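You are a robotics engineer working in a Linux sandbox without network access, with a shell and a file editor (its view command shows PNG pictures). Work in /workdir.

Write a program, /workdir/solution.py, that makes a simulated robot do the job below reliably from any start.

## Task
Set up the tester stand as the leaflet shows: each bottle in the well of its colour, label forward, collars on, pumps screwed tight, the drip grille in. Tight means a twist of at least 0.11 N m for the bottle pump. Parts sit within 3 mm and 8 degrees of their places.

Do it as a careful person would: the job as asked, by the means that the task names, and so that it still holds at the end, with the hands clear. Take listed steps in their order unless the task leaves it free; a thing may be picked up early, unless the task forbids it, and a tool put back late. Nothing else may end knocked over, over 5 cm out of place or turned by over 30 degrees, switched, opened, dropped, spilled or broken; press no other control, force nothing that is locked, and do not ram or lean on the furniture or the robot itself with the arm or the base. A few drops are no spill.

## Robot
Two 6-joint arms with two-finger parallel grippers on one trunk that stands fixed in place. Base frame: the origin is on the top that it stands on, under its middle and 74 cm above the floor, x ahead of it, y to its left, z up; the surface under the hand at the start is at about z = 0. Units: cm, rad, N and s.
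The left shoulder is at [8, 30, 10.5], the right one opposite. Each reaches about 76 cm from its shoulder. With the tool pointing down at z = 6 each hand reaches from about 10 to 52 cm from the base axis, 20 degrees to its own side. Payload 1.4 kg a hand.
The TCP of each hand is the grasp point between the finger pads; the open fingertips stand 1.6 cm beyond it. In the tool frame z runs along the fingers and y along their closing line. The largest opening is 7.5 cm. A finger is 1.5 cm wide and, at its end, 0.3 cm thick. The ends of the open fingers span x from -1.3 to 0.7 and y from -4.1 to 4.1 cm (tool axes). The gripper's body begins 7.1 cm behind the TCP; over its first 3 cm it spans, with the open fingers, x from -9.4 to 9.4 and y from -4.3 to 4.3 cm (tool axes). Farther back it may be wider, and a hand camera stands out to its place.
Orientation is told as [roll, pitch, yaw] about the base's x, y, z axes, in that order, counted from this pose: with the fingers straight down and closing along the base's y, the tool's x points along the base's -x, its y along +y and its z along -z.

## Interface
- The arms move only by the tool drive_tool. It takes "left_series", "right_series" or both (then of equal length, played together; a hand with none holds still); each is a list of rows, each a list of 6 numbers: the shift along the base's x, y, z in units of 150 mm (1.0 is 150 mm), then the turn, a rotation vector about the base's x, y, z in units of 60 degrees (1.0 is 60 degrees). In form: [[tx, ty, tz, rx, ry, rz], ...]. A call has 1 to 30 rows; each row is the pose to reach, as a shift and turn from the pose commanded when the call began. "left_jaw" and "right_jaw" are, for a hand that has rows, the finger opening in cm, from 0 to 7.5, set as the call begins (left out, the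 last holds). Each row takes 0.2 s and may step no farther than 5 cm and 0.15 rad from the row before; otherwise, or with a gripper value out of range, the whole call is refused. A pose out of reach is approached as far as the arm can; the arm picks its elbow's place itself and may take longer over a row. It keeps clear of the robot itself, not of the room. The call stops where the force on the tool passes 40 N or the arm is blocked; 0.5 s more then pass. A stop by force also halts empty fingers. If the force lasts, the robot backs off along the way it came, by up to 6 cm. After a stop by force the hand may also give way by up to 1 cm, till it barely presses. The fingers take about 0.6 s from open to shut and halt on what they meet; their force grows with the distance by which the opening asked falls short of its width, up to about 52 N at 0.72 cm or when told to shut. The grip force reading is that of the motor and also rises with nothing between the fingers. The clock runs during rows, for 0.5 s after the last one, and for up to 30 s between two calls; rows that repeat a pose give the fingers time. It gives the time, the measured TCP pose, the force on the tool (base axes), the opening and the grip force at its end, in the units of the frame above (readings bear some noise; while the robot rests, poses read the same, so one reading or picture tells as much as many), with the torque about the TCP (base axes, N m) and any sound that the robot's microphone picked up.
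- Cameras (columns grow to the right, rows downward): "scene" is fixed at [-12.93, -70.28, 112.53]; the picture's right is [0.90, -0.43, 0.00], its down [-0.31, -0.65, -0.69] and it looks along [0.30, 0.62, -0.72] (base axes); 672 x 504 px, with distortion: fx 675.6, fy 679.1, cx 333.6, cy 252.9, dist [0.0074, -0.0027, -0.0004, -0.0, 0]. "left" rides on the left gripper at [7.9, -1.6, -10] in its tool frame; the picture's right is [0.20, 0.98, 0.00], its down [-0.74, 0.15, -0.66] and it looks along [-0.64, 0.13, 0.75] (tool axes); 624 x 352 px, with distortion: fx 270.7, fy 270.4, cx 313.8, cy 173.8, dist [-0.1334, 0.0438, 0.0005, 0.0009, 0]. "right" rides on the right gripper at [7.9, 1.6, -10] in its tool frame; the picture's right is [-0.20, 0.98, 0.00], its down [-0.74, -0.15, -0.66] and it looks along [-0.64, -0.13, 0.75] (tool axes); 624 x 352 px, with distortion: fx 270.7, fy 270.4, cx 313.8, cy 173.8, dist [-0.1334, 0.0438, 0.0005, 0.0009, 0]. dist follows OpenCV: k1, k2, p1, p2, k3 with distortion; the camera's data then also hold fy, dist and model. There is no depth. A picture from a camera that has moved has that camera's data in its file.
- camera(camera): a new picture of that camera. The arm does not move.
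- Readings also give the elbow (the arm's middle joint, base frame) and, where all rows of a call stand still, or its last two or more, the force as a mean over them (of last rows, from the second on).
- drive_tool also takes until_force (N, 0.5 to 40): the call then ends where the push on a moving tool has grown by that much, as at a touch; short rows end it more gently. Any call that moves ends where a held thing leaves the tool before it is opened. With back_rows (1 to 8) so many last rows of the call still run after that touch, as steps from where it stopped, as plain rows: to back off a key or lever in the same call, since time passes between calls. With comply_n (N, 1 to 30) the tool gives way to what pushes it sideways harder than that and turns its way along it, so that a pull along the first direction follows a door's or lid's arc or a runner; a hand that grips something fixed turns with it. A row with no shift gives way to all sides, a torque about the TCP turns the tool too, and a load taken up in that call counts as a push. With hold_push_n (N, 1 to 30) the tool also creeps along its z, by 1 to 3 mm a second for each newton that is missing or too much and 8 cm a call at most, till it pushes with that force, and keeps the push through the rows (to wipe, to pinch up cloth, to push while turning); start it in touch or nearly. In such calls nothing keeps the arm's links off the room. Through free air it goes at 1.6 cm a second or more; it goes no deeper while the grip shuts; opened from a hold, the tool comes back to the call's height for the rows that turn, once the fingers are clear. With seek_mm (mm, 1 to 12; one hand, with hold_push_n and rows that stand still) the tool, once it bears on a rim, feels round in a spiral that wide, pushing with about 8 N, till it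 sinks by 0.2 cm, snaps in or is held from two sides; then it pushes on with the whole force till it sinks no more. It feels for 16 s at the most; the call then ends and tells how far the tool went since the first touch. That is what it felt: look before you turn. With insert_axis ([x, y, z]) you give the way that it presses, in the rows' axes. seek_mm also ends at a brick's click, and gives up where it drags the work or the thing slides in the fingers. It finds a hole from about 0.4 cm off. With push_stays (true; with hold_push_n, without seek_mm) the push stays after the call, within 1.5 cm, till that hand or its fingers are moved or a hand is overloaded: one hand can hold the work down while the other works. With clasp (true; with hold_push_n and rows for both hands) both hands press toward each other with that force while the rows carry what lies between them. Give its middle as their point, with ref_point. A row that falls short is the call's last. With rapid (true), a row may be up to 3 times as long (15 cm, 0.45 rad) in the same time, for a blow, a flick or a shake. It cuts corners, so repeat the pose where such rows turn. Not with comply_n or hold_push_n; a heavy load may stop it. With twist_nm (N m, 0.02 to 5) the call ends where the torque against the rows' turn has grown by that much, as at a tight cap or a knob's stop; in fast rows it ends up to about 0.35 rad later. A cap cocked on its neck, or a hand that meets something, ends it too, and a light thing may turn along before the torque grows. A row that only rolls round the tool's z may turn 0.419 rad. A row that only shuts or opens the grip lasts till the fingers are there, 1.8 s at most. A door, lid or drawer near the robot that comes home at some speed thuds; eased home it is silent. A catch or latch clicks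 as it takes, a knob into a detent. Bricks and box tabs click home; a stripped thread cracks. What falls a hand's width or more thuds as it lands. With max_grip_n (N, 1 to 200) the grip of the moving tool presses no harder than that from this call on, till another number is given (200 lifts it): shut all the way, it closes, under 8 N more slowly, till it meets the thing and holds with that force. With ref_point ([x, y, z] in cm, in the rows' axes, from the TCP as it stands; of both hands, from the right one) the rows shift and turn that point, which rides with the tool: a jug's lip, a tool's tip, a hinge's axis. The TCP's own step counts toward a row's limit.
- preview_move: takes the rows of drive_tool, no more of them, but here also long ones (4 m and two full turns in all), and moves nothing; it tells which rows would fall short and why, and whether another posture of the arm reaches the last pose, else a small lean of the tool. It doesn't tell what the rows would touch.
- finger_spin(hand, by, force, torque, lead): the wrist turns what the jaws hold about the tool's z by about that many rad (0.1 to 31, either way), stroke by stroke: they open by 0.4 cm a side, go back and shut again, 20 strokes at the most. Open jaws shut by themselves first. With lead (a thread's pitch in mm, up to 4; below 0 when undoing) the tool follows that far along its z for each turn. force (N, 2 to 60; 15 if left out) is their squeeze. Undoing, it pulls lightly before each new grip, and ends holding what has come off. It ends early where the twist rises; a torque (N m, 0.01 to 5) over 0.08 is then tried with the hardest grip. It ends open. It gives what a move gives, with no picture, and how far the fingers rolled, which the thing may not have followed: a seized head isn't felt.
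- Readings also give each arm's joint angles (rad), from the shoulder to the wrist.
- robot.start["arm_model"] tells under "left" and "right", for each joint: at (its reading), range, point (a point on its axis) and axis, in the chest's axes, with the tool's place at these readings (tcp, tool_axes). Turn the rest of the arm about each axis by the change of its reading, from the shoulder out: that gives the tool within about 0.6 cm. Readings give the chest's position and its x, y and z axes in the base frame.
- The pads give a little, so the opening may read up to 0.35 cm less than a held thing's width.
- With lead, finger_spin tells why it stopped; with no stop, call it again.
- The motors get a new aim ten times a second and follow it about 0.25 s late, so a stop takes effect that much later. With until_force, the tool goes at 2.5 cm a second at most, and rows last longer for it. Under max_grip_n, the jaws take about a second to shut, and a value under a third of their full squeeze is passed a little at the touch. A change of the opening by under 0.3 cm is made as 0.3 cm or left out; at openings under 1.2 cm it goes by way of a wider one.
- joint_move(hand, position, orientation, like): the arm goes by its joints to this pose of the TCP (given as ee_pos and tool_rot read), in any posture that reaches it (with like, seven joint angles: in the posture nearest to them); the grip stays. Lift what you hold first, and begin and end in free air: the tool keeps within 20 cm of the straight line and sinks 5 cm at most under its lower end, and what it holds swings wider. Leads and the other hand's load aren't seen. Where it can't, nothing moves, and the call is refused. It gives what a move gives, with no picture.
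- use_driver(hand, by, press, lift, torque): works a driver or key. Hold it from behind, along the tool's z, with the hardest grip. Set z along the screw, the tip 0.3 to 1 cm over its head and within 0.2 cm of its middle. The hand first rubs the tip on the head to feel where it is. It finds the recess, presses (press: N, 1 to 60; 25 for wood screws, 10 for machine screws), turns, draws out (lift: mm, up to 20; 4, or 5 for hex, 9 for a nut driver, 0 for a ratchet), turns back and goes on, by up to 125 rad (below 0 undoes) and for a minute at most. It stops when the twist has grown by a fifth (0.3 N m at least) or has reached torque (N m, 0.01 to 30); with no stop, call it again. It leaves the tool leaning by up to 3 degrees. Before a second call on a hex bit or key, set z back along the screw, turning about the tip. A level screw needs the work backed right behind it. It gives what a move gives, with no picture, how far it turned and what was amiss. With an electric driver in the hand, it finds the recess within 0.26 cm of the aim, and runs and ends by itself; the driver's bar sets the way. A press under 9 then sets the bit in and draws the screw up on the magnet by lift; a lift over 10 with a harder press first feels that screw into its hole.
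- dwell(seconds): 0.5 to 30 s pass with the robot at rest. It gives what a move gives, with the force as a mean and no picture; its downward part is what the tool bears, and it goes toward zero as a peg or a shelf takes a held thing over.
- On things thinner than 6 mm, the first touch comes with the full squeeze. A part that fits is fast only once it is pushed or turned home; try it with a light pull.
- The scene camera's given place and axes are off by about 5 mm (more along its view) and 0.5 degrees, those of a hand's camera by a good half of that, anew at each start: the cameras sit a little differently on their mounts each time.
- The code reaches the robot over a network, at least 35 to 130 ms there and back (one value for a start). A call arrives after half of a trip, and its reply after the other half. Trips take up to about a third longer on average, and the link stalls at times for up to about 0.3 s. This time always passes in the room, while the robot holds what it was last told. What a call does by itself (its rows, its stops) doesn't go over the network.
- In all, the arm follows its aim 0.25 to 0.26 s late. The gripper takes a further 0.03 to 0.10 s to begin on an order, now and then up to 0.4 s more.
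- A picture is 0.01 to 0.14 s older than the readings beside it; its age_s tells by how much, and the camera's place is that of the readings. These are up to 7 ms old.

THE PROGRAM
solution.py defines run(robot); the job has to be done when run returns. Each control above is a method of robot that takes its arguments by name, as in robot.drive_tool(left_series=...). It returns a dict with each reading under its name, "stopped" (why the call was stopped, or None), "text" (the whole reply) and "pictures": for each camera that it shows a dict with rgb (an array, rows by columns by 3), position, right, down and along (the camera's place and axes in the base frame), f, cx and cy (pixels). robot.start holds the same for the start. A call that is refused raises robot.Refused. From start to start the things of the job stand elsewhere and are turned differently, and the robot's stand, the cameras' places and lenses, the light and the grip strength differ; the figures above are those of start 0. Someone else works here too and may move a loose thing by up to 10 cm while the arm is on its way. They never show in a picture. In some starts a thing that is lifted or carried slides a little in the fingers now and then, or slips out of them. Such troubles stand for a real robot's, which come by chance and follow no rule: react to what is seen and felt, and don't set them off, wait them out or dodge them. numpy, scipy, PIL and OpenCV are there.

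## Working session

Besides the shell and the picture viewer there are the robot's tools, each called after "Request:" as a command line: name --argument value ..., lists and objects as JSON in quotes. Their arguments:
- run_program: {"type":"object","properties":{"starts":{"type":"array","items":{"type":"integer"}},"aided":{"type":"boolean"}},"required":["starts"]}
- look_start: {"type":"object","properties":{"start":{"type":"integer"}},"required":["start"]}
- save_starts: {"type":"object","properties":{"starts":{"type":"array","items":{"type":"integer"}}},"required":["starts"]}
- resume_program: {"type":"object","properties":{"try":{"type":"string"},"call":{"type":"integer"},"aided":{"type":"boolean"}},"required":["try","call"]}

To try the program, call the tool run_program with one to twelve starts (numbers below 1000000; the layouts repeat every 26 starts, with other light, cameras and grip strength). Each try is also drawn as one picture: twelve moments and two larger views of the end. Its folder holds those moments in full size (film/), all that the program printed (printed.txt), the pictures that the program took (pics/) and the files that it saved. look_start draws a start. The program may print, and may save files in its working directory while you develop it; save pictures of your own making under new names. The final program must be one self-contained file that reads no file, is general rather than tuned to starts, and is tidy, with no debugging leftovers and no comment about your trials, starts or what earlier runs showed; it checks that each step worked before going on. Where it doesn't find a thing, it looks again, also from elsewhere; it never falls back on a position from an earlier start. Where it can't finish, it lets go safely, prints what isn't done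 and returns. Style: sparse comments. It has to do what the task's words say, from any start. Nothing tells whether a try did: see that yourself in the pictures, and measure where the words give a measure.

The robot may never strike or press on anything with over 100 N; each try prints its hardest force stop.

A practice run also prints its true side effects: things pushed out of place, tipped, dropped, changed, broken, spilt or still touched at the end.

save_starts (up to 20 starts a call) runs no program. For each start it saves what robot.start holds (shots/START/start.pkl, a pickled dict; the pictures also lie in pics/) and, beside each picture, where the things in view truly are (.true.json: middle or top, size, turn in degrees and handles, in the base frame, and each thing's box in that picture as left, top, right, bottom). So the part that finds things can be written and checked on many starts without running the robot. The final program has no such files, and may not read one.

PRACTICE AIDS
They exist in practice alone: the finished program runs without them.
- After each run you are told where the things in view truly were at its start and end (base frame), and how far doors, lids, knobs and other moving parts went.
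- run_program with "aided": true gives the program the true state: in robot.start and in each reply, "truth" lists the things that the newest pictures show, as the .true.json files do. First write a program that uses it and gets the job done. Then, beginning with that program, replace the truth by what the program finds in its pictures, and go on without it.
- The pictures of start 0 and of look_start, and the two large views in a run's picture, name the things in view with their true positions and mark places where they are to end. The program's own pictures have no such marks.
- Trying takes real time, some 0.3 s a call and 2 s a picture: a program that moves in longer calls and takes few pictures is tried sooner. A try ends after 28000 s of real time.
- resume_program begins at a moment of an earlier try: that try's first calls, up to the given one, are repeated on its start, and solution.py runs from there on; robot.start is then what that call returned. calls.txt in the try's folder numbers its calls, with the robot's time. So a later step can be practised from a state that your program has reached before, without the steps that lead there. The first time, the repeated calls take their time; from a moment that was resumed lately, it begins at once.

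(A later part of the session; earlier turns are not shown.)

```bash
cd /workdir/dev && cat p4.py p5.py p6.py
```

```text
# ---------------------------------------------------------------- keeping clear

FAR = 4.0
MAST = np.array([(0, 0, 2, 6.0)] + [(-0.25 * z, 0, z, 4.0) for z in range(6, 60, 5)])


def distance_to(solid, points):
    d = np.abs((points - solid.frame[:3, 3]) @ solid.frame[:3, :3]) - solid.half
    x, y = d[..., 0] + solid.radius, d[..., 1] + solid.radius
    side = np.hypot(np.maximum(x, 0), np.maximum(y, 0)) + np.minimum(np.maximum(x, y), 0) - solid.radius
    return np.hypot(np.maximum(side, 0), np.maximum(d[..., 2], 0)) + np.minimum(np.maximum(side, d[..., 2]), 0)


class Room:
    """What one arm has to keep clear of: things, and the balls of the mast and the other arm."""

    def __init__(self, hand, things, balls, ground=0.0):
        self.hand, self.balls, self.ground = hand, balls, ground
        self.solids = [(solid, thing.MARGIN) for thing in things for solid in thing.solids()]

    def gaps(self, balls):
        """For each set of balls, the least distance to anything but the table, up to FAR."""
        shape, balls = balls.shape[:-1], balls.reshape(-1, 4)
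        gaps = np.full(len(balls), FAR)
        low, high = (balls[:, :3] - balls[:, 3:] - FAR).T.copy(), (balls[:, :3] + balls[:, 3:] + FAR).T.copy()

        def near(centre, size):
            a, b = centre - size, centre + size
            k = np.flatnonzero((low[2] < b[2]) & (low[1] < b[1]) & (high[1] > a[1]))
            return k[(low[0, k] < b[0]) & (high[0, k] > a[0])]

        for solid, margin in self.solids:
            k = near(solid.frame[:3, 3], np.abs(solid.frame[:3, :3]) @ solid.half)
            if len(k):
                gaps[k] = np.minimum(gaps[k], distance_to(solid, balls[k, :3]) - balls[k, 3] - margin)
        for group in self.balls:
            a, b = (group[:, :3] - group[:, 3:]).min(0), (group[:, :3] + group[:, 3:]).max(0)
            k = near((a + b) / 2, (b - a) / 2)
            if len(k):
                gaps[k] = np.minimum(gaps[k], (cdist(balls[k, :3], group[:, :3]) - group[:, 3]).min(1) - balls[k, 3])
        return gaps.reshape(shape).min(-1)

    def clearance(self, q, at_tool, table=0.0):
        """The arm's least distance to the room and to itself; the table counts as that much lower."""
        if not len(q):
            return np.zeros(0)
        balls = arm_balls(self.hand, q, at_tool)
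        own = sum(map(len, LINK_BALLS.values()))
        hand = balls[:, own:]
        column = np.hypot(norm(hand[..., :2] - BASES[self.hand][:2]), np.maximum(hand[..., 2] - 12, 0)) - 6.5 - hand[..., 3]
        folded = norm(hand[:, ::3, None, :3] - balls[:, None, :8, :3]) - hand[:, ::3, None, 3] - balls[:, None, :8, 3]
        tip = forward(self.hand, q)[:, None, :3, 3]
        balls[..., 3] += 0.04 * np.clip(norm(balls[..., :3] - tip) - 3, 0, 25)
        floor = (balls[:, own - 5:, 2] - balls[:, own - 5:, 3]).min(1) + table - self.ground
        return np.min([self.gaps(balls), floor, column.min(1), folded.min((1, 2)) + 0.5], 0)


def travel(a, b):
    """Roughly how many rows it takes from one posture to another."""
    return norm((b - a) * (11, 10, 9, 7, 7, 6))


def route(room, start, goal, at_tool, pool, upright=None):
    """Postures that lead clear of the room from start to goal, high up where that is no long way round."""
    hand = room.hand
    ends = room.clearance(np.array([start, goal]), at_tool, 0.5)

    def between(a, b):
        return a + (b - a) * np.linspace(0, 1, 3 + int(2.2 * travel(a, b)))[:, None]

    def passable(q):
        tools = forward(hand, q)
        grown = [gap - 0.25 + 0.12 * travel(end, q) for gap, end in zip(ends, (start, goal))]
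        good = room.clearance(q, at_tool, 0.5) >= np.minimum(2.2, np.minimum(*grown))
        return good if upright is None else good & (tools[:, 2, :3] @ upright[0] > math.cos(upright[1]))

    raised = [end + (0, -lift, bend, pitch, 0, 0) for end in (start, goal)
              for lift, bend, pitch in ((0.12, 0, 0.1), (0.25, 0, 0.1), (0.3, -0.15, 0.1), (0.45, 0.1, 0.1), (0.5, -0.2, 0.2))]
    raised += [(a + b) / 2 for a, b in zip(raised[:5], raised[5:])]
    nearest = pool[np.argsort(travel(start, pool) + travel(goal, pool))]
    for count in (6, 60, 160):
        nodes = np.r_[raised, nearest[:3 * count:3]]
        nodes = nodes[slack(nodes) > 0.1]
        nodes = np.r_[[start, goal], nodes[passable(nodes)] if len(nodes) else nodes]
        heights = [carry(forward(hand, nodes[:, None] * share + nodes * (1 - share)), at_tool[::9, :3])[..., 2].min(-1)
                   for share in (0.17, 0.5, 0.83)]
        cost = travel(nodes[:, None], nodes) * (1 + 0.15 * np.clip(13 - np.array(heights), 0, 13).mean(0)) + 3
        known = set()
        for _ in range(40 + count):
            before = dijkstra(cost, indices=0, return_predecessors=True)[1]
            if before[1] < 0:
                break
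            way = [1]
            while way[0]:
                way.insert(0, before[way[0]])
            for a, b in zip(way, way[1:]):
                if (a, b) not in known and not passable(between(nodes[a], nodes[b])).all():
                    cost[a, b] = cost[b, a] = np.inf
                    break
                known.add((a, b))
            else:
                return nodes[way[1:]]
    return None


# ---------------------------------------------------------------- driving an arm

class Trouble(Exception):
    """A step did not work; it is looked at and tried anew."""


class Arm:
    """Joint angles are true ones unless they are called readings; the aim is what the motors were last told."""

    FRICTION = np.array([0.006, 0.0095, 0.0145, 0.013, 0.016, 0.014])

    def __init__(self, robot, hand, calibration):
        self.robot, self.hand, self.calibration = robot, hand, calibration
        self.read(robot.start)
        self.aim, self.sag, self.lost = self.reading.copy(), np.zeros(6), True
        self.load, self.grip, self.error, self.parked = None, np.eye(4), np.eye(4), False

    def read(self, reply):
        self.reply, hand = reply, self.hand
        self.shown = pose(reply[hand + "_ee_pos"], Rotation.from_euler("xyz", reply[hand + "_tool_rot"]).as_matrix() @ TOOL_DOWN)
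        self.reading = inverse(hand, self.shown)[0]
        joints = joints_read(hand, reply[hand + "_joint angles"])
        if np.abs(self.reading - joints).max() > 0.02:
            self.reading = joints
        self.width = reply[hand + "_gripper_width"]

    @property
    def zeros(self):
        return self.calibration.zeros(self.hand)

    @property
    def q(self):
        return self.reading + self.zeros

    @property
    def tool(self):
        return self.error @ forward(self.hand, self.q)

    def solve(self, tools):
        return inverse(self.hand, tools, self.zeros)

    def balls(self, width=None):
        balls = gripper_balls(self.hand, self.width if width is None else width)
        if self.load is None:
            return balls
        return np.r_[balls, np.c_[carry(self.grip, self.load.skin), np.zeros(len(self.load.skin))]]

    def send(self, aims, jaw=None, **options):
        aims = list(np.clip(aims, LOWER + 0.003, UPPER - 0.003))
        chain, k = [self.aim] + aims, 0
        while k < len(chain) - 1:
            step = displacement(*forward(self.hand, chain[k:k + 2]))
            if norm(step[:3]) > 4.9 or norm(step[3:]) > 0.147:
                chain.insert(k + 1, (chain[k] + chain[k + 1]) / 2)
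            else:
                k += 1
        if jaw is not None:
            options[self.hand + "_jaw"] = float(np.clip(jaw, 0, 7.5))
        for part in np.array_split(chain[1:], (len(chain) + 28) // 30):
            rows = displacement(forward(self.hand, self.aim), forward(self.hand, part)) / np.repeat([15, PI / 3], 3)
            self.read(self.robot.drive_tool(**{self.hand + "_series": rows.tolist()}, **options))
            self.aim = part[-1]
            if self.reply["stopped"]:
                self.aim, self.lost = self.reading + self.sag, True
                return self.reply["stopped"]
        return None

    def follow(self, path, free=True, **options):
        """Drives through postures, one a row, aiming past each by what the joints' friction takes."""
        path = np.array(path) - self.zeros
        steps = np.diff(np.r_[[self.reading], path], axis=0)
        senses, sense = [], np.zeros(6)
        for step in steps:
            sense = np.where(np.abs(step) > 0.0012 / min(len(path), 4), np.sign(step), sense)
            senses.append(sense)
        aims = path + self.sag + self.FRICTION * np.array(senses)
        stopped = self.send(np.r_[aims, aims[-1:]], **options)
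        if stopped:
            raise Trouble(f"the {self.hand} arm was stopped: {stopped}")
        if free:
            lag = self.aim - self.reading - self.sag
            short = np.where(sense != 0, lag - self.FRICTION * sense, lag - np.clip(lag, -self.FRICTION, self.FRICTION))
            self.sag += short * np.where(self.lost | (np.abs(short) > 0.012), 0.9, 0.5)
            self.lost = False

    def glide(self, postures, pace=1.0, **options):
        path = [self.q]
        for q in postures:
            tools = forward(self.hand, path[-1] + (q - path[-1]) * np.linspace(0, 1, 9)[:, None])
            steps = displacement(tools[:-1], tools[1:])
            rows = 8 * max(norm(steps[:, :3]).max() / 4.6, norm(steps[:, 3:]).max() / 0.138)
            rows = max(rows, np.abs(q - path[-1]).max() / 0.2) / pace
            path += list(np.linspace(path[-1], q, 2 + int(rows))[1:]) + [q]
        self.follow(path[1:-1], **options)

    def line(self, tool, speed=8.0, **options):
        """Drives straight to a pose of the tool, at that many cm a second."""
        step = displacement(self.tool, tool)
        rows = 1 + int(5 * max(norm(step[:3]), 20 * norm(step[3:])) / speed)
        path, margin = self.solve(inv(self.error) @ blend(self.tool, tool, np.arange(1, rows + 1) / rows))
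        if margin.min() < -0.03:
            raise Trouble(f"the {self.hand} arm can't reach so far")
        self.follow(path, **options)

    def settle(self, tool, within=0.1, tries=3):
        for _ in range(tries):
            miss = displacement(self.tool, tool)
            if norm(miss[:3]) < within and norm(miss[3:]) < within / 9:
                break
            self.line(tool)

    def jaws(self, width, force=200):
        if self.send([self.aim], width, max_grip_n=force):
            raise Trouble(f"the {self.hand} fingers were stopped")


# ---------------------------------------------------------------- spotting things in a picture

def fit_thing(thing, picture, starts, spread, reach, covers=None, prior=None):
    """The best fit from several starts; reach is how far off, in cm, the nearest start may be."""
    def fit(start, pixels):
        return Fit(thing.draw, start, [picture], spread, pixels, start if prior is None else prior, covers)

    def merit(fit):
        return fit.support * math.sqrt(fit.quality) * thing.odds(fit.pose) - 0.5 * fit.strain ** 2

    first = float(np.clip(round(reach * picture.scale(starts[0][:3, 3])), 2, 24))
    rough = [r for r in (first, round(first / 2), round(first / 4)) if r > 3] + [min(first, 3)]
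    best = max((fit(start, rough) for start in starts), key=merit)
    if prior is None and best.quality > 0.25:
        best = max([best] + [fit(other, rough[-3:]) for other in thing.variants(best.pose)], key=merit)
    return fit(best.pose, (2, 2))


def blobs(picture, paint, free, z, areas):
    """Patches of a paint whose size would be within areas (square cm) at the height z: their middle pixels."""
    mask = ((picture.mask(paint) > 0.5) & free).astype(np.uint8)
    found = []
    for contour in cv2.findContours(cv2.morphologyEx(mask, cv2.MORPH_CLOSE, np.ones((3, 3))), cv2.RETR_EXTERNAL, cv2.CHAIN_APPROX_SIMPLE)[0]:
        moments = cv2.moments(cv2.convexHull(contour))
        if moments["m00"] >= 6:
            uv = np.array([moments["m10"], moments["m01"]]) / moments["m00"]
            area = moments["m00"] / picture.scale(picture.on_level(uv, z)[0]) ** 2
            if areas[0] < area < areas[1]:
                found.append((area, uv))
    return [uv for _, uv in sorted(found, key=lambda item: -item[0])]


def guess_stands(picture):
    """The stand's likeliest places, by its purple top and its row of tags."""
    xs, ys, offsets = np.arange(-5, 80, 0.5), np.arange(-70, 70, 0.5), np.arange(-19, 19.1, 0.5)
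    uv = picture.project(grid(xs, ys, [Stand.TOP])).reshape(len(xs), len(ys), 2)
    purple, tags = sample(picture.mask("purple"), uv), sample(picture.mask("tag"), uv)
    top = np.where(picture.shows(uv), np.maximum(purple, tags) - 0.4, 0).astype(np.float32)
    found = []
    for yaw in np.arange(-177, 0, 3) * DEG:
        x, y = (grid(offsets, offsets) @ rot(EZ * yaw)[:2, :2]).T.reshape(2, len(offsets), -1)
        inside = (np.abs(x) < Stand.LENGTH) & (np.abs(y) < Stand.DEPTH)
        tag = inside & (np.abs(x % 8.2 - 4.1) < 2.3) & (np.abs(y - Stand.TAGS[0, 1]) < 0.5)
        score = cv2.filter2D(top, -1, 1.0 * inside) + cv2.filter2D(tags, -1, 6.0 * tag - 0.7 * inside)
        i, j = np.unravel_index(score.argmax(), score.shape)
        found.append((score[i, j], flat(xs[i], ys[j], yaw)))
    return [place for _, place in sorted(found, key=lambda item: -item[0])[:3]]


def guess_bottles(picture, free, colour, floors):
    for uv in blobs(picture, colour, free, 5.5, (4, 90)):
        upright = [flat(*picture.on_level(uv, z)[0, :2], yaw) for z in (5, 3, 7.5) for yaw in np.arange(3) * PI / 3]
        yield upright, Bottle.SPREAD


def guess_collars(picture, free, colour, floors):
    for uv in blobs(picture, "yellow", free, 0.5, (0.6, 30)):
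        yield [pose(spot + shift - 0.6 * EZ) for spot in floors(picture, uv, 0.6)
               for shift in np.r_[[0 * EX], circle(1.3, 0, 4)]], Collar.SPREAD


def pump_attitudes(turns, slopes, rolls):
    """A pump's axes when its tube points that way and rises by slope, its spout rolled from straight down."""
    turn, slope, roll = grid(turns, slopes, rolls).T
    return rot(np.outer(turn, EZ)) @ rot(np.outer(-PI / 2 - slope, EY)) @ rot(np.outer(roll + PI, EZ))


def from_above(picture, step, z):
    """A grid over the table, and its pixels."""
    xs, ys = np.arange(-35, 90, step), np.arange(-95, 95, step)
    return xs, ys, picture.project(grid(xs, ys, [z])).reshape(len(xs), len(ys), 2)


def guess_pumps(picture, free, colour, floors):
    """Black lumps of a pump head's size, each with the attitudes that best explain a white tube."""
    xs, ys, uv = from_above(picture, 0.4, 1.6)
    black = sample(cv2.morphologyEx(picture.mask("black"), cv2.MORPH_CLOSE, np.ones((3, 3))) * free, uv)
    lumps = cv2.GaussianBlur(black, (0, 0), 2.4) - 0.9 * cv2.GaussianBlur(black, (0, 0), 7)
    i, j = np.nonzero((lumps >= cv2.dilate(lumps, np.ones((7, 7)))) & (lumps > 0.2))
    slopes = np.array([3.5, -22, -10, 18, 33]) * DEG
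    axes = pump_attitudes(np.arange(72) * 5 * DEG, slopes, [0])
    level, tube = np.arange(len(axes)) % len(slopes) == 0, np.outer(np.linspace(2.6, 8.8, 12), -EZ)
    white = cv2.dilate(picture.mask("white"), np.ones((3, 3))) * free
    for k in np.argsort(-lumps[i, j])[:14]:
        starts = []
        for middle in floors(picture, uv[i[k], j[k]], 1.6):
            across = axes_from(middle - picture.pose[:3, 3], EX + 0.3 * EY)
            middles = middle + np.r_[[0 * EX], circle(0.5, 0, 6), circle(1, 0, 8)] @ across.T
            scores = sample(white, picture.project(carry(pose(middles[:, None], axes), tube))).mean(-1)
            scores -= 0.12 * norm(middles - middle)[:, None]
            if scores.max() > 0.2 or lumps[i[k], j[k]] > 0.4:
                best = [np.unravel_index((scores - 9 * skip).argmax(), scores.shape) for skip in (~level, level)]
                starts += [pose(middles[m], axes[n]) @ flat(0, 0, roll, -2.0) for m, n in best for roll in (-1.35, 1.35)]
        if starts:
            yield starts, Pump.SPREAD


def slot_contrast(picture, places, slots, rows):
    """For each place and slot, how much darker the slot is than the bars beside it; 0 where it isn't in view."""
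    uv = picture.project(carry(places, grid(np.r_[slots - 0.5, slots[-1] + 0.5, slots], rows, [Grille.TOP])))
    shade = np.where(picture.shows(uv), sample(picture.mask("shade"), uv), np.nan).reshape(len(places), -1, len(rows))
    bars, gaps = shade[:, :len(slots) + 1], shade[:, len(slots) + 1:]
    return np.clip(gaps - np.maximum(bars[:, 1:], bars[:, :-1]), -0.1, 0.35)


def align_grille(picture, place, sideways, turn, lengthwise):
    """The place near a guess at which a grille's slots match the picture best."""
    slots = np.arange(-13.0 - lengthwise, 14 + lengthwise)
    steps = grid(np.arange(-0.4, 0.5, 0.2), np.arange(-sideways, sideways + 0.1, 0.3), np.linspace(-turn, turn, 2 * round(turn / 0.025) + 1))
    places = place @ pose(steps * (1, 1, 0), rot(np.outer(steps[:, 2], EZ)))
    contrast = slot_contrast(picture, places, slots, [-1.3, 0, 1.3])
    typical = np.nanpercentile(np.r_[contrast.ravel(), 0.1], 97)
    gains = np.nan_to_num(contrast - 0.3 * typical).mean(2)
    sums = np.lib.stride_tricks.sliding_window_view(gains, 27, axis=1).sum(2)
    i, j = np.unravel_index((sums - 0.02 * typical * np.abs(np.arange(-lengthwise, lengthwise + 1))).argmax(), sums.shape)
    return places[i] @ pose((j - lengthwise) * EX)


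def guess_grilles(picture, free, colour, floors):
    """Stretches of table that are striped at the pitch of a grille's slots."""
    xs, ys, uv = from_above(picture, 0.25, Grille.TOP)
    shade, valid = sample(picture.mask("shade"), uv), sample(free.astype(np.float32), uv) > 0.99
    ripple = np.clip(shade - cv2.GaussianBlur(shade, (0, 0), 2), -0.12, 0.12) * cv2.erode(valid.astype(np.uint8), np.ones((5, 5)))
    offsets, turns = grid(*[np.arange(-11.5, 12) / 4] * 2), np.arange(36) * PI / 36
    waves = np.exp(2j * PI * offsets @ [np.cos(turns), np.sin(turns)]) * (norm(offsets) < 3)[:, None]
    windows = np.lib.stride_tricks.sliding_window_view(ripple, (24, 24))[::6, ::6]
    i, j = np.nonzero(valid[12::6, 12::6][:windows.shape[0], :windows.shape[1]])
    strength, taken = np.abs(windows[i, j].reshape(-1, 576) @ waves.astype(np.complex64)), []
    for k in np.argsort(-strength.max(1))[:30] if len(i) else ():
        spot = np.array([xs[6 * i[k] + 12], ys[6 * j[k] + 12]])
        if strength[k].max() > 2.5 and len(taken) < 2 and all(norm(spot - other) > 14 for other in taken):
            taken.append(spot)
            yield [align_grille(picture, flat(*spot, turns[strength[k].argmax()]), 1.8, 0.1, 15)], Grille.SPREAD


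GUESSES = {Bottle: guess_bottles, Collar: guess_collars, Pump: guess_pumps, Grille: guess_grilles}


def label_evidence(picture, bottle, covers):
    """Above 0 where the picture shows the label on the side where it should be, below 0 on the other side."""
    evidence = 0.0
    for side in (-1, 1):
        marks = carry(bottle.pose, grid(np.linspace(-1.3, 1.3, 5), [1.8 * side], np.linspace(4.2, 7.7, 6)))
        facing = side * bottle.pose[:3, 1] @ unit(picture.pose[:3, 3] - marks.mean(0))
        uv = picture.project(marks)
        top = picture.project(carry(bottle.pose, grid([-1.4, 0, 1.4], [1.6 * side], [8.7])))
        seen = picture.shows(uv) & ~covers.block(picture.pose[:3, 3], marks)
        if facing > 0.2 and seen.mean() > 0.6 and picture.shows(top).any():
            hue = (PAINTS[bottle.colour][0]) * DEG
            angle, saturation = picture.chroma
            tint = (saturation * np.cos(angle * DEG - hue)).astype(np.float32)
            share = np.median(sample(tint, uv[seen])) / max(sample(tint, top[picture.shows(top)]).max(), 0.1)
            evidence += side * np.clip(share - 0.42, -0.3, 0.3) * min(facing, 0.6) * min(picture.scale(marks[0]), 12)
    return evidence


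# ---------------------------------------------------------------- the robot in its room

def posture_pool(hand, count=2500):
    """Postures spread over the space above the table, with the tool between straight down and level."""
    random = np.random.default_rng(1)
    swing, out, z, turn = (random.uniform(*ends, 12 * count) for ends in ((-2.4, 2.4), (12, 62), (14, 36), (-2.1, 2.1)))
    swing *= np.where(np.arange(len(swing)) % 2, 1.0, 0.6)
    lean = np.c_[random.normal(0, 0.35, len(z)), -random.uniform(-0.45, 1.15, len(z)), 0 * z]
    tools = hinge(2, swing, BASES[hand] * (1, 1, 0)) @ pose(np.c_[out, 0 * z, z], rot(lean) @ leaning(turn, 0 * z))
    q, margin = inverse(hand, tools)
    return q[margin > 0.14][:count]


def in_grip(tool, place, slide, spin):
    """How a held thing may lie otherwise than thought: it slides along the pads, swings between them, spins."""
    arm = place[:3, 3] - point(tool, (0, 0, 0.6))
    sizes = np.array([0.08 + slide, 0.08, 0.08 + slide, 0.02, 0.02 + 0.35 * slide, 0.02])
    ways = [np.r_[axis, 0, 0, 0] for axis in tool[:3, :3].T] + [np.r_[np.cross(axis, arm), axis] for axis in tool[:3, :3].T]
    ways = np.c_[np.array(ways).T * sizes, np.r_[0, 0, 0, spin * place[:3, 2]]]
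    return ways @ ways.T


class Rig:
    """The arms and cameras, and what is known of the things round them."""

    def __init__(self, robot):
        self.robot, self.calibration = robot, Calibration({})
        self.arms = {hand: Arm(robot, hand, self.calibration) for hand in HANDS}
        self.pools = {hand: posture_pool(hand) for hand in HANDS}
        self.stand, self.fixtures, self.things = None, [], []
        for camera, data in robot.start["pictures"].items():
            mount = Picture(data).given
            self.calibration.given[camera] = inv(self.arms[camera].shown) @ mount if camera in HANDS else mount

    def other(self, arm):
        return self.arms["right" if arm.hand == "left" else "left"]

    def standing(self, *without):
        held = [arm.load for arm in self.arms.values()]
        return [t for t in [self.stand] + self.fixtures + self.things if t and t not in held and t not in without]

    def room(self, arm, *without, alone=False):
        other = self.other(arm)
        balls = [MAST, np.array([(*BASES[other.hand][:2], z, 6.5) for z in (3, 11)])]
        if not alone:
            balls.append(arm_balls(other.hand, other.q, other.balls()[::2] + (0, 0, 0, 1.2)))
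        all_bottles_known = sum(isinstance(thing, Bottle) and thing.merit > 1 for thing in self.things) == len(COLOURS)
        return Room(arm.hand, self.standing(*without), balls, 0.0 if all_bottles_known or alone else 10.3)

    def covers(self, *without):
        held = [s for arm in self.arms.values() if arm.load and arm.load not in without for s in arm.load.solids(arm.tool @ arm.grip)]
        return Covers([s for thing in self.standing(*without) if thing.sure for s in thing.solids()] + held)

    def develop(self, camera, data):
        picture, arm = Picture(data, camera), self.arms.get(camera)
        if arm:
            reading, _ = inverse(camera, picture.given @ inv(self.calibration.given[camera]))
            arm.reading = reading if np.abs(reading - arm.reading).max() < 0.02 else arm.reading
            picture.q, picture.width, picture.pose = arm.reading, arm.width, self.calibration.mount(camera)
            for cloud in finger_clouds(arm.width):
                picture.hide(cloud, 3)
            picture.hidden[296:] = 1
        picture.pose = self.calibration.camera(camera, picture.q)
        picture.hide_balls(MAST, 1)
        for each in self.arms.values():
            picture.hide(corners(block(5, 5, 0, 11, 5, flat(*BASES[each.hand][:2]))), 1)
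            balls = arm_balls(each.hand, each.q, gripper_balls(each.hand, each.width)[-24:])
            picture.hide_balls(balls[:8] if each is arm else balls, 2)
            if each is not arm:
                for cloud in finger_clouds(each.width):
                    picture.hide(carry(each.tool, cloud), 4)
        return picture

    def look(self, camera):
        """A new picture; where it shows the stand, it tells where the camera and its hand truly are."""
        picture, arm = self.develop(camera, self.robot.camera(camera=camera)["pictures"][camera]), self.arms.get(camera)
        if self.stand:
            before = self.stand.pose
            self.calibration.see_stand(picture, self.stand.draw, self.covers(self.stand))
            self.stand.pose = self.calibration.stand()
            for thing in self.standing(self.stand):
                thing.pose = self.stand.pose @ inv(before) @ thing.pose
        if arm:
            picture.tool = picture.pose @ inv(self.calibration.mount(camera))
            arm.error = picture.tool @ inv(forward(camera, arm.q))
        return picture

    def see_load(self, arm, picture, slide=0.35):
        """Finds how the held thing lies in the hand; tells whether it was seen there."""
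        thing, expected = arm.load, picture.tool @ arm.grip
        spin = {Pump: 0.25, Collar: 0.001}.get(type(thing), 0.01)
        spread = in_grip(picture.tool, expected, slide, spin)
        best = Fit(thing.draw, expected, [picture], spread, (12, 7, 4, 3, 2))
        if best.quality < 0.55:
            random, root = np.random.default_rng(0), np.linalg.cholesky(spread)
            tries = [Fit(thing.draw, displaced(expected, 1.3 * root @ random.normal(size=6)), [picture], 4 * spread,
                         (20, 12, 7, 4, 3, 2), expected) for _ in range(10)]
            best = max([best] + tries, key=lambda fit: fit.support)
        if best.quality < 0.25 or best.support < 8:
            return False
        arm.grip, thing.pose = inv(picture.tool) @ best.pose, best.pose
        return True

    def go(self, arm, goal, jaw=None, upright=None):
        """Takes the arm to a posture, clear of everything, with the other arm out of the way."""
        self.park(self.other(arm))
        self.steer(arm, goal, jaw, upright)

    def steer(self, arm, goal, jaw=None, upright=None):
        balls = arm.balls() if jaw is None or abs(jaw - arm.width) < 1 else np.r_[finger_balls(jaw)[::2], arm.balls()]
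        way = route(self.room(arm), arm.q, goal, balls, self.pools[arm.hand], upright)
        if way is None:
            raise Trouble(f"the {arm.hand} arm finds no free way")
        arm.error, arm.parked = np.eye(4), False
        arm.glide(way, jaw=jaw)

    def resting(self, arm, swing):
        outward = hinge(2, swing * np.sign(BASES[arm.hand][1]), BASES[arm.hand] * (1, 1, 0))
        return arm.solve(outward @ pose((25, 0, 21), leaning([0], [0.3])[0]))[0]

    def park(self, arm):
        if not arm.parked:
            postures = np.array([self.resting(arm, swing) for swing in (0.8, 1.2, 0.4, 1.6)])
            self.steer(arm, postures[self.room(arm).clearance(postures, arm.balls()).round(1).argmax()])
            arm.parked = True
```

```bash
cd /workdir/dev && cat p7.py p8.py dv.py e2.py mk.sh
```

```text
# ---------------------------------------------------------------- keeping track of the things

JITTER = np.diag(np.square([0.25, 0.25, 0.18, 0.012, 0.012, 0.02]))


class Lookout(Rig):
    """Finds the things, and finds them again when they have moved. A thing is sure once it was seen well from near."""

    def __init__(self, robot):
        super().__init__(robot)
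        self.random, self.blanks = np.random.default_rng(0), {}
        self.cells, self.scanned = np.zeros((0, 3)), np.zeros(0)

    def of_kind(self, kind, colour=None):
        return [thing for thing in self.things if isinstance(thing, kind) and colour in (None, thing.colour)]

    def missing(self):
        wanted = [(Bottle, colour, 1) for colour in COLOURS] + [(Collar, None, 4), (Pump, None, 4), (Grille, None, 1)]
        return [(kind, colour) for kind, colour, count in wanted if sum(t.sure for t in self.of_kind(kind, colour)) < count]

    def on_table(self, points):
        """Whether points lie on the table round the stand, where an arm can get at them."""
        x, y, _ = carry(inv(self.stand.pose), points).T
        out = np.min([norm(points[:, :2] - base[:2]) for base in BASES.values()], 0)
        return (np.abs(x + 4) < 60) & (np.abs(y + 4) < 34) & (out > 7) & (out < 80) & (norm(points[:, :2]) > 6)

    def floors(self, picture, uv, z):
        """The points seen at a pixel that are z above the table or above the stand's top."""
        spots = [picture.on_level(uv, z + level)[0] for level in (0, Stand.TOP)]
        low, high = [(np.abs(point(inv(self.stand.pose), p)[:2]) < (Stand.LENGTH, Stand.DEPTH)).all() for p in spots]
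        return spots[1:] if low else spots if high else spots[:1]

    def in_view(self, picture, thing):
        marks = carry(thing.pose, thing.skin)
        return np.mean(picture.shows(picture.project(marks)) & ~self.covers(thing).block(picture.pose[:3, 3], marks))

    def unexplained(self, picture, kind):
        mask = picture.hidden.copy()
        clouds = [corners(s) for t in self.standing() if t.sure and isinstance(t, (kind, Leaflet)) for s in t.solids()]
        clouds += [corners(s) for arm in self.arms.values() if arm.load for s in arm.load.solids(arm.tool @ arm.grip)]
        if kind in (Bottle, Collar):
            clouds.append(carry(self.stand.pose, grid([-15, 15], [-0.9, 0.2], [Stand.TOP])))
            if point(inv(self.stand.pose), picture.pose[:3, 3])[1] < -Stand.DEPTH:
                clouds.append(carry(self.stand.pose, grid([-16, 16], [-Stand.DEPTH], [0, Stand.TOP])))
        for cloud in clouds:
            picture.hide(cloud, 2, mask)
        return mask < 0.5

    def candidates(self, picture, kind, colour):
        """Things of one kind, fitted to what is still unexplained in the picture."""
        covers = self.covers()
        for starts, spread in GUESSES[kind](picture, self.unexplained(picture, kind), colour, self.floors):
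            thing = kind(starts[0], colour)
            if self.on_table(thing.centre[None])[0] and self.in_view(picture, thing) > 0.15:
                fit = fit_thing(thing, picture, starts, spread, {Grille: 0.3, Bottle: 1.8}.get(kind, 0.9), covers)
                thing.pose, thing.spread = fit.pose, fit.covariance
                thing.merit = fit.quality ** 2 * fit.share * thing.odds(fit.pose) * min(picture.scale(thing.centre), 14)
                if fit.quality > (0.2 if kind is Grille else 0.38) and fit.support > 6:
                    yield thing, fit

    def judge(self, thing, fit, picture):
        """Reads a bottle's label, and tells whether the picture leaves no doubt about the thing."""
        scale = picture.scale(thing.centre)
        if isinstance(thing, Bottle) and scale > 6.5 and fit.quality > 0.5:
            thing.label += label_evidence(picture, thing, self.covers(thing))
            if thing.label < 0:
                thing.pose, thing.label = thing.pose @ flat(0, 0, PI), -thing.label
        if isinstance(thing, Grille):
            ends = carry(thing.pose, grid([-15, -13, 13, 15], [0], [Grille.TOP]))
            seen = picture.shows(picture.project(ends)) & ~self.covers(thing).block(picture.pose[:3, 3], ends)
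            return fit.quality > 0.5 and fit.share > 0.5 and scale > 7 and (seen[:2].all() or seen[2:].all())
        eased = 0.04 * min(len(thing.views), 3)
        return (fit.quality > 0.58 - eased and fit.share > 0.6 - 1.5 * eased and scale > 9 - 12 * eased
                and (thing.label > 0.35 or not isinstance(thing, Bottle)))

    def discover(self, picture, kind, colour):
        found = sorted(self.candidates(picture, kind, colour), key=lambda item: -item[0].merit)
        stale = [old for old in self.of_kind(kind, colour) if not old.sure]
        apart = {Grille: 15.0, Bottle: 5.0}.get(kind, 2.8)
        for thing, fit in found:
            rivals = [old for old in self.of_kind(kind, colour) if norm(old.centre - thing.centre) < apart]
            if any(old not in stale for old in rivals):
                continue
            stale = [old for old in stale if old not in rivals]
            for old in rivals:
                if isinstance(thing, Bottle) and old.pose[:3, 0] @ thing.pose[:3, 0] < 0:
                    thing.pose = thing.pose @ flat(0, 0, PI)
                thing.views, thing.failures = old.views, old.failures
                thing.label = old.label * (abs(old.pose[:3, 0] @ thing.pose[:3, 0]) > 0.85)
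            thing.sure = self.judge(thing, fit, picture) and (kind, colour) in self.missing()
            if thing.sure or all(thing.merit > 0.8 * old.merit for old in rivals):
                self.things = [old for old in self.things if old not in rivals] + [thing]
        for old in stale:
            if picture.camera != "scene" and picture.scale(old.centre) > 6 and self.in_view(picture, old) > 0.7:
                old.merit *= 0.3
        keep = (kind, colour) in self.missing()
        self.things = [t for t in self.things if t.sure or t not in self.of_kind(kind, colour) or (keep and t.merit > 0.15)]

    def refit(self, thing, picture, slack=1.0):
        """Fits a known thing anew; None where the picture shows too little of it."""
        if self.in_view(picture, thing) < 0.2:
            return None
        spread, start = thing.spread + slack ** 2 * JITTER, thing.pose
        if isinstance(thing, Grille):
            start = align_grille(picture, start, 0.6, 0.025, 2)
        fit = fit_thing(thing, picture, [start], spread, 0.3 if isinstance(thing, Grille) else 0.5 + 0.3 * slack,
                        self.covers(thing), start)
        return fit if fit.share > 0.2 and fit.expected > 10 else None

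    def check(self, thing, picture):
        """Follows a sure thing in a new picture; tells whether it was seen where it should be."""
        scale = picture.scale(thing.centre)
        if picture.camera == "scene":
            fit = self.refit(thing, picture, 2.0)
        else:
            fit = self.refit(thing, picture) if scale > 7 else None
        if fit is None:
            return False
        if fit.quality > 0.42 and fit.strain < 5:
            if scale > 8 and picture.camera != "scene" and fit.share > 0.3:
                thing.pose, thing.spread = fit.pose, fit.covariance
                self.judge(thing, fit, picture)
            return True
        if fit.share > 0.5 and (scale > 9 or fit.quality < (0.03 if isinstance(thing, Grille) else 0.2)):
            self.doubt(thing)
        return False

    def doubt(self, thing):
        """The thing may have moved: it is looked for anew, beginning round its last place."""
        thing.sure, thing.seated, thing.merit, thing.label, thing.views = False, False, 1.5, 0.0, []
        self.scanned *= np.where(norm(self.cells - thing.centre) < 16, 0.0, 0.8)

    def notice(self, picture):
        """Brings all that is known up to date with a picture; gives the things that it confirms."""
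        confirmed = [t for t in self.standing(self.stand, *self.fixtures) if t.sure and not t.seated and self.check(t, picture)]
        for kind, colour in self.missing():
            self.discover(picture, kind, colour)
        eye = picture.pose[:3, 3]
        seen = picture.shows(picture.project(self.cells)) & ~self.covers().block(eye, self.cells)
        sharpness = np.minimum(picture.scale(self.cells) * np.sqrt(np.abs(unit(eye - self.cells)[:, 2])) / 7, 1)
        self.scanned = np.maximum(self.scanned, seen * sharpness * (0.6 if picture.camera == "scene" else 1))
        for fixture in self.fixtures:
            if isinstance(fixture, (Rack, Leaflet)) and picture.camera != "scene" and picture.scale(fixture.centre) > 5:
                fit = fit_thing(fixture, picture, [fixture.pose], fixture.spread + JITTER * 0.2, 2.0, self.covers(fixture))
                if fit.quality > 0.45 and fit.support > 15:
                    fixture.pose, fixture.spread = flat(*fit.pose[:2, 3], yaw_of(fit.pose)), fit.covariance + JITTER * 0.5
        return confirmed

    def best_view(self, arms, points, gain, avoid=()):
        """The arm and posture whose picture gains most; gain(scales, directions) rates each point from each posture."""
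        options = []
        for arm in arms:
            pool, blank = self.pools[arm.hand], self.blanks[arm.hand]
            pool = pool[self.random.random(len(pool)) < min(1.0, 150 / len(points) + 0.2)]
            cameras = forward(arm.hand, pool) @ self.calibration.mount(arm.hand)
            local = carry(inv(cameras), points)
            scales = blank.focal[0] / norm(local) * blank.shows(blank.lens(local))
            directions = unit(cameras[:, None, :3, 3] - points)
            effort = 1 + travel(arm.q, pool) / 45 + 0.25 * (not self.other(arm).parked)
            for q in avoid:
                effort *= 1 + 3 * np.exp(-0.5 * (norm(pool - q) / 0.7) ** 2)
            gains = gain(scales, directions) / effort[:, None]
            best = np.argsort(-gains.sum(1))[:90]
            best = best[self.room(arm).clearance(pool[best], arm.balls(7.5)) > 2.3][:25]
            options += [(gains[k], cameras[k, :3, 3], arm, pool[k]) for k in best]
        covers = Covers([s for t in self.standing() if t.sure and not isinstance(t, Collar) for s in t.solids()])
        worth = [gains[~covers.block(eye, points)].sum() for gains, eye, _, _ in options]
        if not options or max(worth) <= 0:
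            raise Trouble("no free place to look from")
        return options[int(np.argmax(worth))][2:]

    def look_from(self, arm, q):
        self.go(arm, q, 7.5)
        picture = self.look(arm.hand)
        return picture, self.notice(picture)

    def look_for(self, kinds):
        """One more picture, from where it helps most with unsure things of these kinds and with unseen table."""
        lacking = [(kind, colour) for kind, colour in self.missing() if kind in kinds]
        unsure = [t for t in self.things if not t.sure and (type(t), t.colour) in lacking]
        unsure = sorted(unsure, key=lambda t: -t.merit * 0.6 ** len(t.views))[:14]
        marks = [carry(t.pose, t.skin[np.linspace(0, len(t.skin) - 1, 6).astype(int)] * 1.15) + 0.4 * EZ for t in unsure]
        if self.scanned.mean() > 0.85:
            self.scanned *= 0.4

        def gain(scales, directions):
            gains = np.zeros(scales.shape)
            for k, thing in enumerate(unsure):
                own = slice(6 * k, 6 * k + 6)
                way = directions[:, own].mean(1)
                appeal = min(thing.merit, 2.0) * 0.6 ** len(thing.views) * (0.3 + (scales[:, own] > 0).mean(1) ** 3)
                for earlier in thing.views:
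                    appeal = appeal * np.minimum(0.15 + angle_between(way, earlier), 1)
                if isinstance(thing, Bottle):
                    appeal = appeal * (0.3 + np.minimum(1.4 * np.abs(way @ thing.pose[:3, 1]), 0.7))
                gains[:, own] = appeal[:, None] * np.clip((scales[:, own] - 5) / 6, 0, 1) ** 2
            rest = slice(6 * len(unsure), None)
            sharpness = np.minimum(scales[:, rest] * np.sqrt(np.abs(directions[:, rest, 2])) / 7, 1)
            gains[:, rest] = 0.06 * np.maximum(sharpness - self.scanned, 0) * (1.2 - self.scanned)
            return gains

        arm, q = self.best_view(self.arms.values(), np.concatenate(marks + [self.cells]), gain)
        self.go(arm, q, 7.5)
        picture = self.look(arm.hand)
        for thing in unsure:
            if picture.scale(thing.centre) > 6 and picture.shows(picture.project(thing.centre)):
                thing.views.append(unit(picture.pose[:3, 3] - thing.centre))
        self.notice(picture)

    def search(self, *kinds, pictures=30):
        """Looks round until all things of these kinds are sure."""
        for _ in range(pictures):
            if not any(kind in kinds for kind, _ in self.missing()):
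                return True
            self.look_for(kinds)
        return False

    def find_stand(self):
        for swings in ((0.8, 0.8), (1.6, 1.6), (0.0, 0.0), (1.6, 0.0), (0.0, 1.6)):
            for arm, swing in zip(self.arms.values(), swings):
                arm.glide([self.resting(arm, 0.0), self.resting(arm, swing)], jaw=7.5)
                arm.parked = swing == 0.8
            picture = self.look("scene")
            guesses = guess_stands(picture)
            fit = fit_thing(Stand(guesses[0]), picture, guesses, (2, 2, 0.8, 0.009, 0.009, 0.06), 1.5)
            stand = Stand(flat(*fit.pose[:2, 3], yaw_of(fit.pose)))
            uv = picture.project(carry(fit.pose, Stand.TAGS[:, None] + grid([-1.5, -0.5, 0.5, 1.5], [0], [0])))
            shares = np.array([sample(picture.mask(colour), uv).mean(1) for colour in COLOURS])
            order = max(itertools.permutations(range(4)), key=lambda order: shares[order, range(4)].sum())
            if fit.quality > 0.4 and (shares[order, range(4)] > 0.25).sum() >= 3:
                stand.colours, stand.sure = [COLOURS[k] for k in order], True
                self.stand, self.calibration.origin = stand, stand.pose
                return
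        raise Trouble("the stand is not in sight")

    def get_bearings(self):
        """Finds the stand and what is round it, and learns where the cameras and hands truly are."""
        fingers = {hand: [self.develop(hand, self.robot.start["pictures"][hand])] for hand in HANDS}
        self.find_stand()
        for hand in HANDS:
            fingers[hand].append(self.develop(hand, self.robot.camera(camera=hand)["pictures"][hand]))
            self.calibration.see_fingers(hand, fingers[hand])
            blank = self.blanks[hand] = fingers[hand][1]
            blank.hidden, blank.pose = np.zeros_like(blank.hidden), self.calibration.mount(hand)
            blank.hidden[:8], blank.hidden[290:], blank.hidden[:, :10], blank.hidden[:, -10:] = 1, 1, 1, 1
            for cloud in finger_clouds(7.5):
                blank.hide(cloud, 8)
        cells = grid(np.arange(-35, 90, 3.5), np.arange(-95, 95, 3.5), [1.2])
        scene, at = self.look("scene"), self.stand.pose
        leaflet, rack = Leaflet(at), Rack(at @ Rack.BESIDE_STAND)
        starts = [at @ flat(x, y, 0.03) for x in np.arange(-14, 23, 4) for y in (27, 30, 33)]
        fit = fit_thing(leaflet, scene, starts, (3, 2, 0.1, 0.003, 0.003, 0.08), 3)
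        leaflet.pose, leaflet.spread = fit.pose, np.diag(np.square((1.5, 1.5, 0.1, 0.003, 0.003, 0.03)))
        rack.spread = np.diag(np.square((0.4, 0.4, 0.1, 0.003, 0.003, 0.01)))
        self.fixtures = [leaflet, rack, Wall(at @ flat(0, max((inv(at) @ fit.pose)[1, 3], 30) + 11))]
        for fixture in self.fixtures:
            fixture.sure = True
        inside = np.min([distance_to(s, cells) for t in self.fixtures for s in t.solids()], 0) < 0.5
        cells[distance_to(self.stand.solids()[0], cells) < 0, 2] += Stand.TOP
        self.cells = cells[self.on_table(cells) & ~inside]
        self.scanned = np.zeros(len(self.cells))
        self.notice(scene)
        for arm in sorted(self.arms.values(), key=lambda arm: norm(BASES[arm.hand] - at[:3, 3])):
            self.calibrate(arm)

    def calibrate(self, arm):
        marks = np.r_[Stand.TAGS, Stand.TAGS, grid([-16, 16], [-6, 6], [Stand.TOP])] + 0.3 * EZ
        visited = []
        while len(visited) < 8 and sum(s[0] == arm.hand for s in self.calibration.sightings) < 4:
            _, q = self.best_view([arm], carry(self.stand.pose, marks), lambda scales, directions: np.minimum(scales, 11)
                                  * np.minimum(directions[..., 2], 0.7), visited)
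            visited.append(q)
            self.look_from(arm, q)
            if len(visited) == 2:
                self.notice(self.look("scene"))


# ---------------------------------------------------------------- choosing grips

Plan = namedtuple("Plan", "cost arm grip opening width target")


def pick_from(grips, which):
    return Grips(*(column[which] for column in grips))


def stations(thing, tools, rise):
    """The tool at the thing, backed off it, and lifting it."""
    return np.array([tools, tools @ pose((0, 0, -thing.BACK)), shifted(tools, rise * EZ)])


def reach_costs(arm, thing, places, grips, rise, room=None):
    """What each grip costs with the thing at each place: infinite where the arm can't get there."""
    q, margin = arm.solve(stations(thing, places[:, None] @ grips.tool, rise))
    margin = np.where(np.abs(q - q[0]).max((0, 3)) < 1.0, margin.min(0), -1)
    costs = np.where(margin > 0.05, 0.12 / np.maximum(margin, 0.01) + 0.3 * np.maximum(np.abs(q[0, ..., 4]) - 0.9, 0), np.inf)
    if room is not None:
        for opening in np.unique(grips.opening):
            i, j = np.nonzero(np.isfinite(costs) & (grips.opening == opening))
            balls = gripper_balls(arm.hand, opening)
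            gap = room.clearance(q[0, i, j], balls, 0.75)
            for postures in (q[1], (q[0] + q[1]) / 2, q[2], (q[0] + q[2]) / 2):
                gap[gap > 0.1] = np.minimum(gap[gap > 0.1], room.clearance(postures[i, j][gap > 0.1], balls, 0.75))
            costs[i, j] += np.where(gap > 0.1, 0.8 / np.clip(gap, 0.1, 1.5) - 0.5, np.inf)
    return costs


def direct_plan(rig, arm, thing, place, targets, rise, without=()):
    """The best grip with which this arm takes the thing from place to one of the targets."""
    room, grips = rig.room(arm, thing, *without, alone=True), thing.grips()
    first = grips.cost + reach_costs(arm, thing, place[None], grips, LIFT, room)[0]
    best = np.argsort(first)[:min(60, np.isfinite(first).sum())]
    if len(best):
        grips = pick_from(grips, best)
        costs = first[best] + reach_costs(arm, thing, targets, grips, rise, room)
        i, j = np.unravel_index(costs.argmin(), costs.shape)
        if np.isfinite(costs[i, j]):
            return Plan(costs[i, j], arm, grips.tool[j], grips.opening[j], grips.width[j], targets[i])
    return None


LIFT = 3.5
import pickle as _pk, time as _time, traceback as _tb
np.set_printoptions(precision=3,suppress=True,linewidth=170)
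LOG=[]; RIG=[]
def rel(T,G):
    d=step_between(G,T); return '(%.2f %.2f %.2f|%.1f %.1f %.1f)'%(*d[:3],*(d[3:]/DEG))
def snap(r): return [(type(t).__name__,t.colour,t.pose.copy(),t.sure,t.seated,float(t.merit)) for t in [r.stand]+r.fixtures+r.things if t]
class Proxy:
    def __init__(s,robot): s._r=robot; s.start=robot.start; s.Refused=robot.Refused; s.n=0; s.t=0; s.calls=[]
    def __getattr__(s,k):
        f=getattr(s._r,k)
        def g(**kw):
            if LOG and 'things' not in LOG[-1] and RIG: LOG[-1]['things']=snap(RIG[0])
            o=f(**kw); s.n+=1; s.t=o.get('time',s.t); s.truth=o.get('truth',getattr(s,'truth',None))
            s.calls.append((s.n,k,{a:b for a,b in kw.items() if 'series' not in a},{a:b for a,b in o.items() if a not in('pictures','truth','arm_model')},{h:(a.aim.copy(),a.sag.copy()) for h,a in RIG[0].arms.items()} if RIG else None))
            return o
        return g
_look=Rig.look
def _lk(self,camera):
    if not RIG: RIG.append(self)
    n=len(self.calibration.sightings); p=_look(self,camera)
    LOG.append(dict(n=self.robot.n,cam=camera,pose=p.pose.copy(),tool=p.tool,q=p.q,width=p.width,hidden=np.packbits(p.hidden>.5),stand=len(self.calibration.sightings)>n,x=self.calibration.x.copy(),truth=self.robot.truth,grip={h:a.grip.copy() for h,a in self.arms.items() if a.load}))
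    return p
Rig.look=_lk
def say(*a): print('#%d'%RIG[0].robot.n if RIG else '#',*a)
def dump():
    if LOG and RIG: LOG[-1].setdefault('things',snap(RIG[0]))
    _pk.dump(dict(pics=LOG,calls=RIG[0].robot.calls if RIG else []),open('log.pkl','wb'))
def save_state(r,name):
    def plain(o): return {k:v for k,v in o.__dict__.items() if k not in('calibration','robot','skin','load','reply')}
    _pk.dump(dict(n=r.robot.n,cal=plain(r.calibration),arms={h:plain(a) for h,a in r.arms.items()},things=[(type(t).__name__,plain(t)) for t in [r.stand]+r.fixtures+r.things],
      blanks={h:{k:v for k,v in b.__dict__.items() if k in('hidden','pose','focal','centre','dist')} for h,b in r.blanks.items()},cells=r.cells,scanned=r.scanned),open(name,'wb'))
def load_state(r,path):
    d=_pk.load(open(path,'rb')); r.calibration.__dict__.update(d['cal']); r.robot.n=d['n']; r.cells,r.scanned=d['cells'],d['scanned']; RIG.append(r)
    for h,a in r.arms.items(): a.__dict__.update(d['arms'][h])
    for h,b in d['blanks'].items(): r.blanks[h]=Picture.__new__(Picture); r.blanks[h].__dict__.update(b)
    L=[]
    for k,v in d['things']: t=globals()[k](v['pose']); t.__dict__.update(v); L.append(t)
    r.stand,r.fixtures,r.things=L[0],L[1:4],L[4:]
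def run(robot):
    t0=_time.process_time(); r=Lookout(Proxy(robot))
    try:
        r.get_bearings(); say('bearings',r.robot.t,[(h,sum(s[0]==h for s in r.calibration.sightings)) for h in HANDS],'missing',len(r.missing()))
        ok=r.search(Grille,Bottle,Collar,Pump); say('search',ok,r.robot.t,len(LOG),'cpu %.0f'%(_time.process_time()-t0),[(k.__name__,c) for k,c in r.missing()]); save_state(r,'s0.pkl')
    except Exception: print(_tb.format_exc()[-900:])
    dump()
#!/bin/sh
cd /workdir/dev; cat p[0-9].py > ../solution.py; for f in "$@"; do echo >> ../solution.py; echo >> ../solution.py; cat $f >> ../solution.py; done; python -m py_compile ../solution.py; rm -rf ../__pycache__
```

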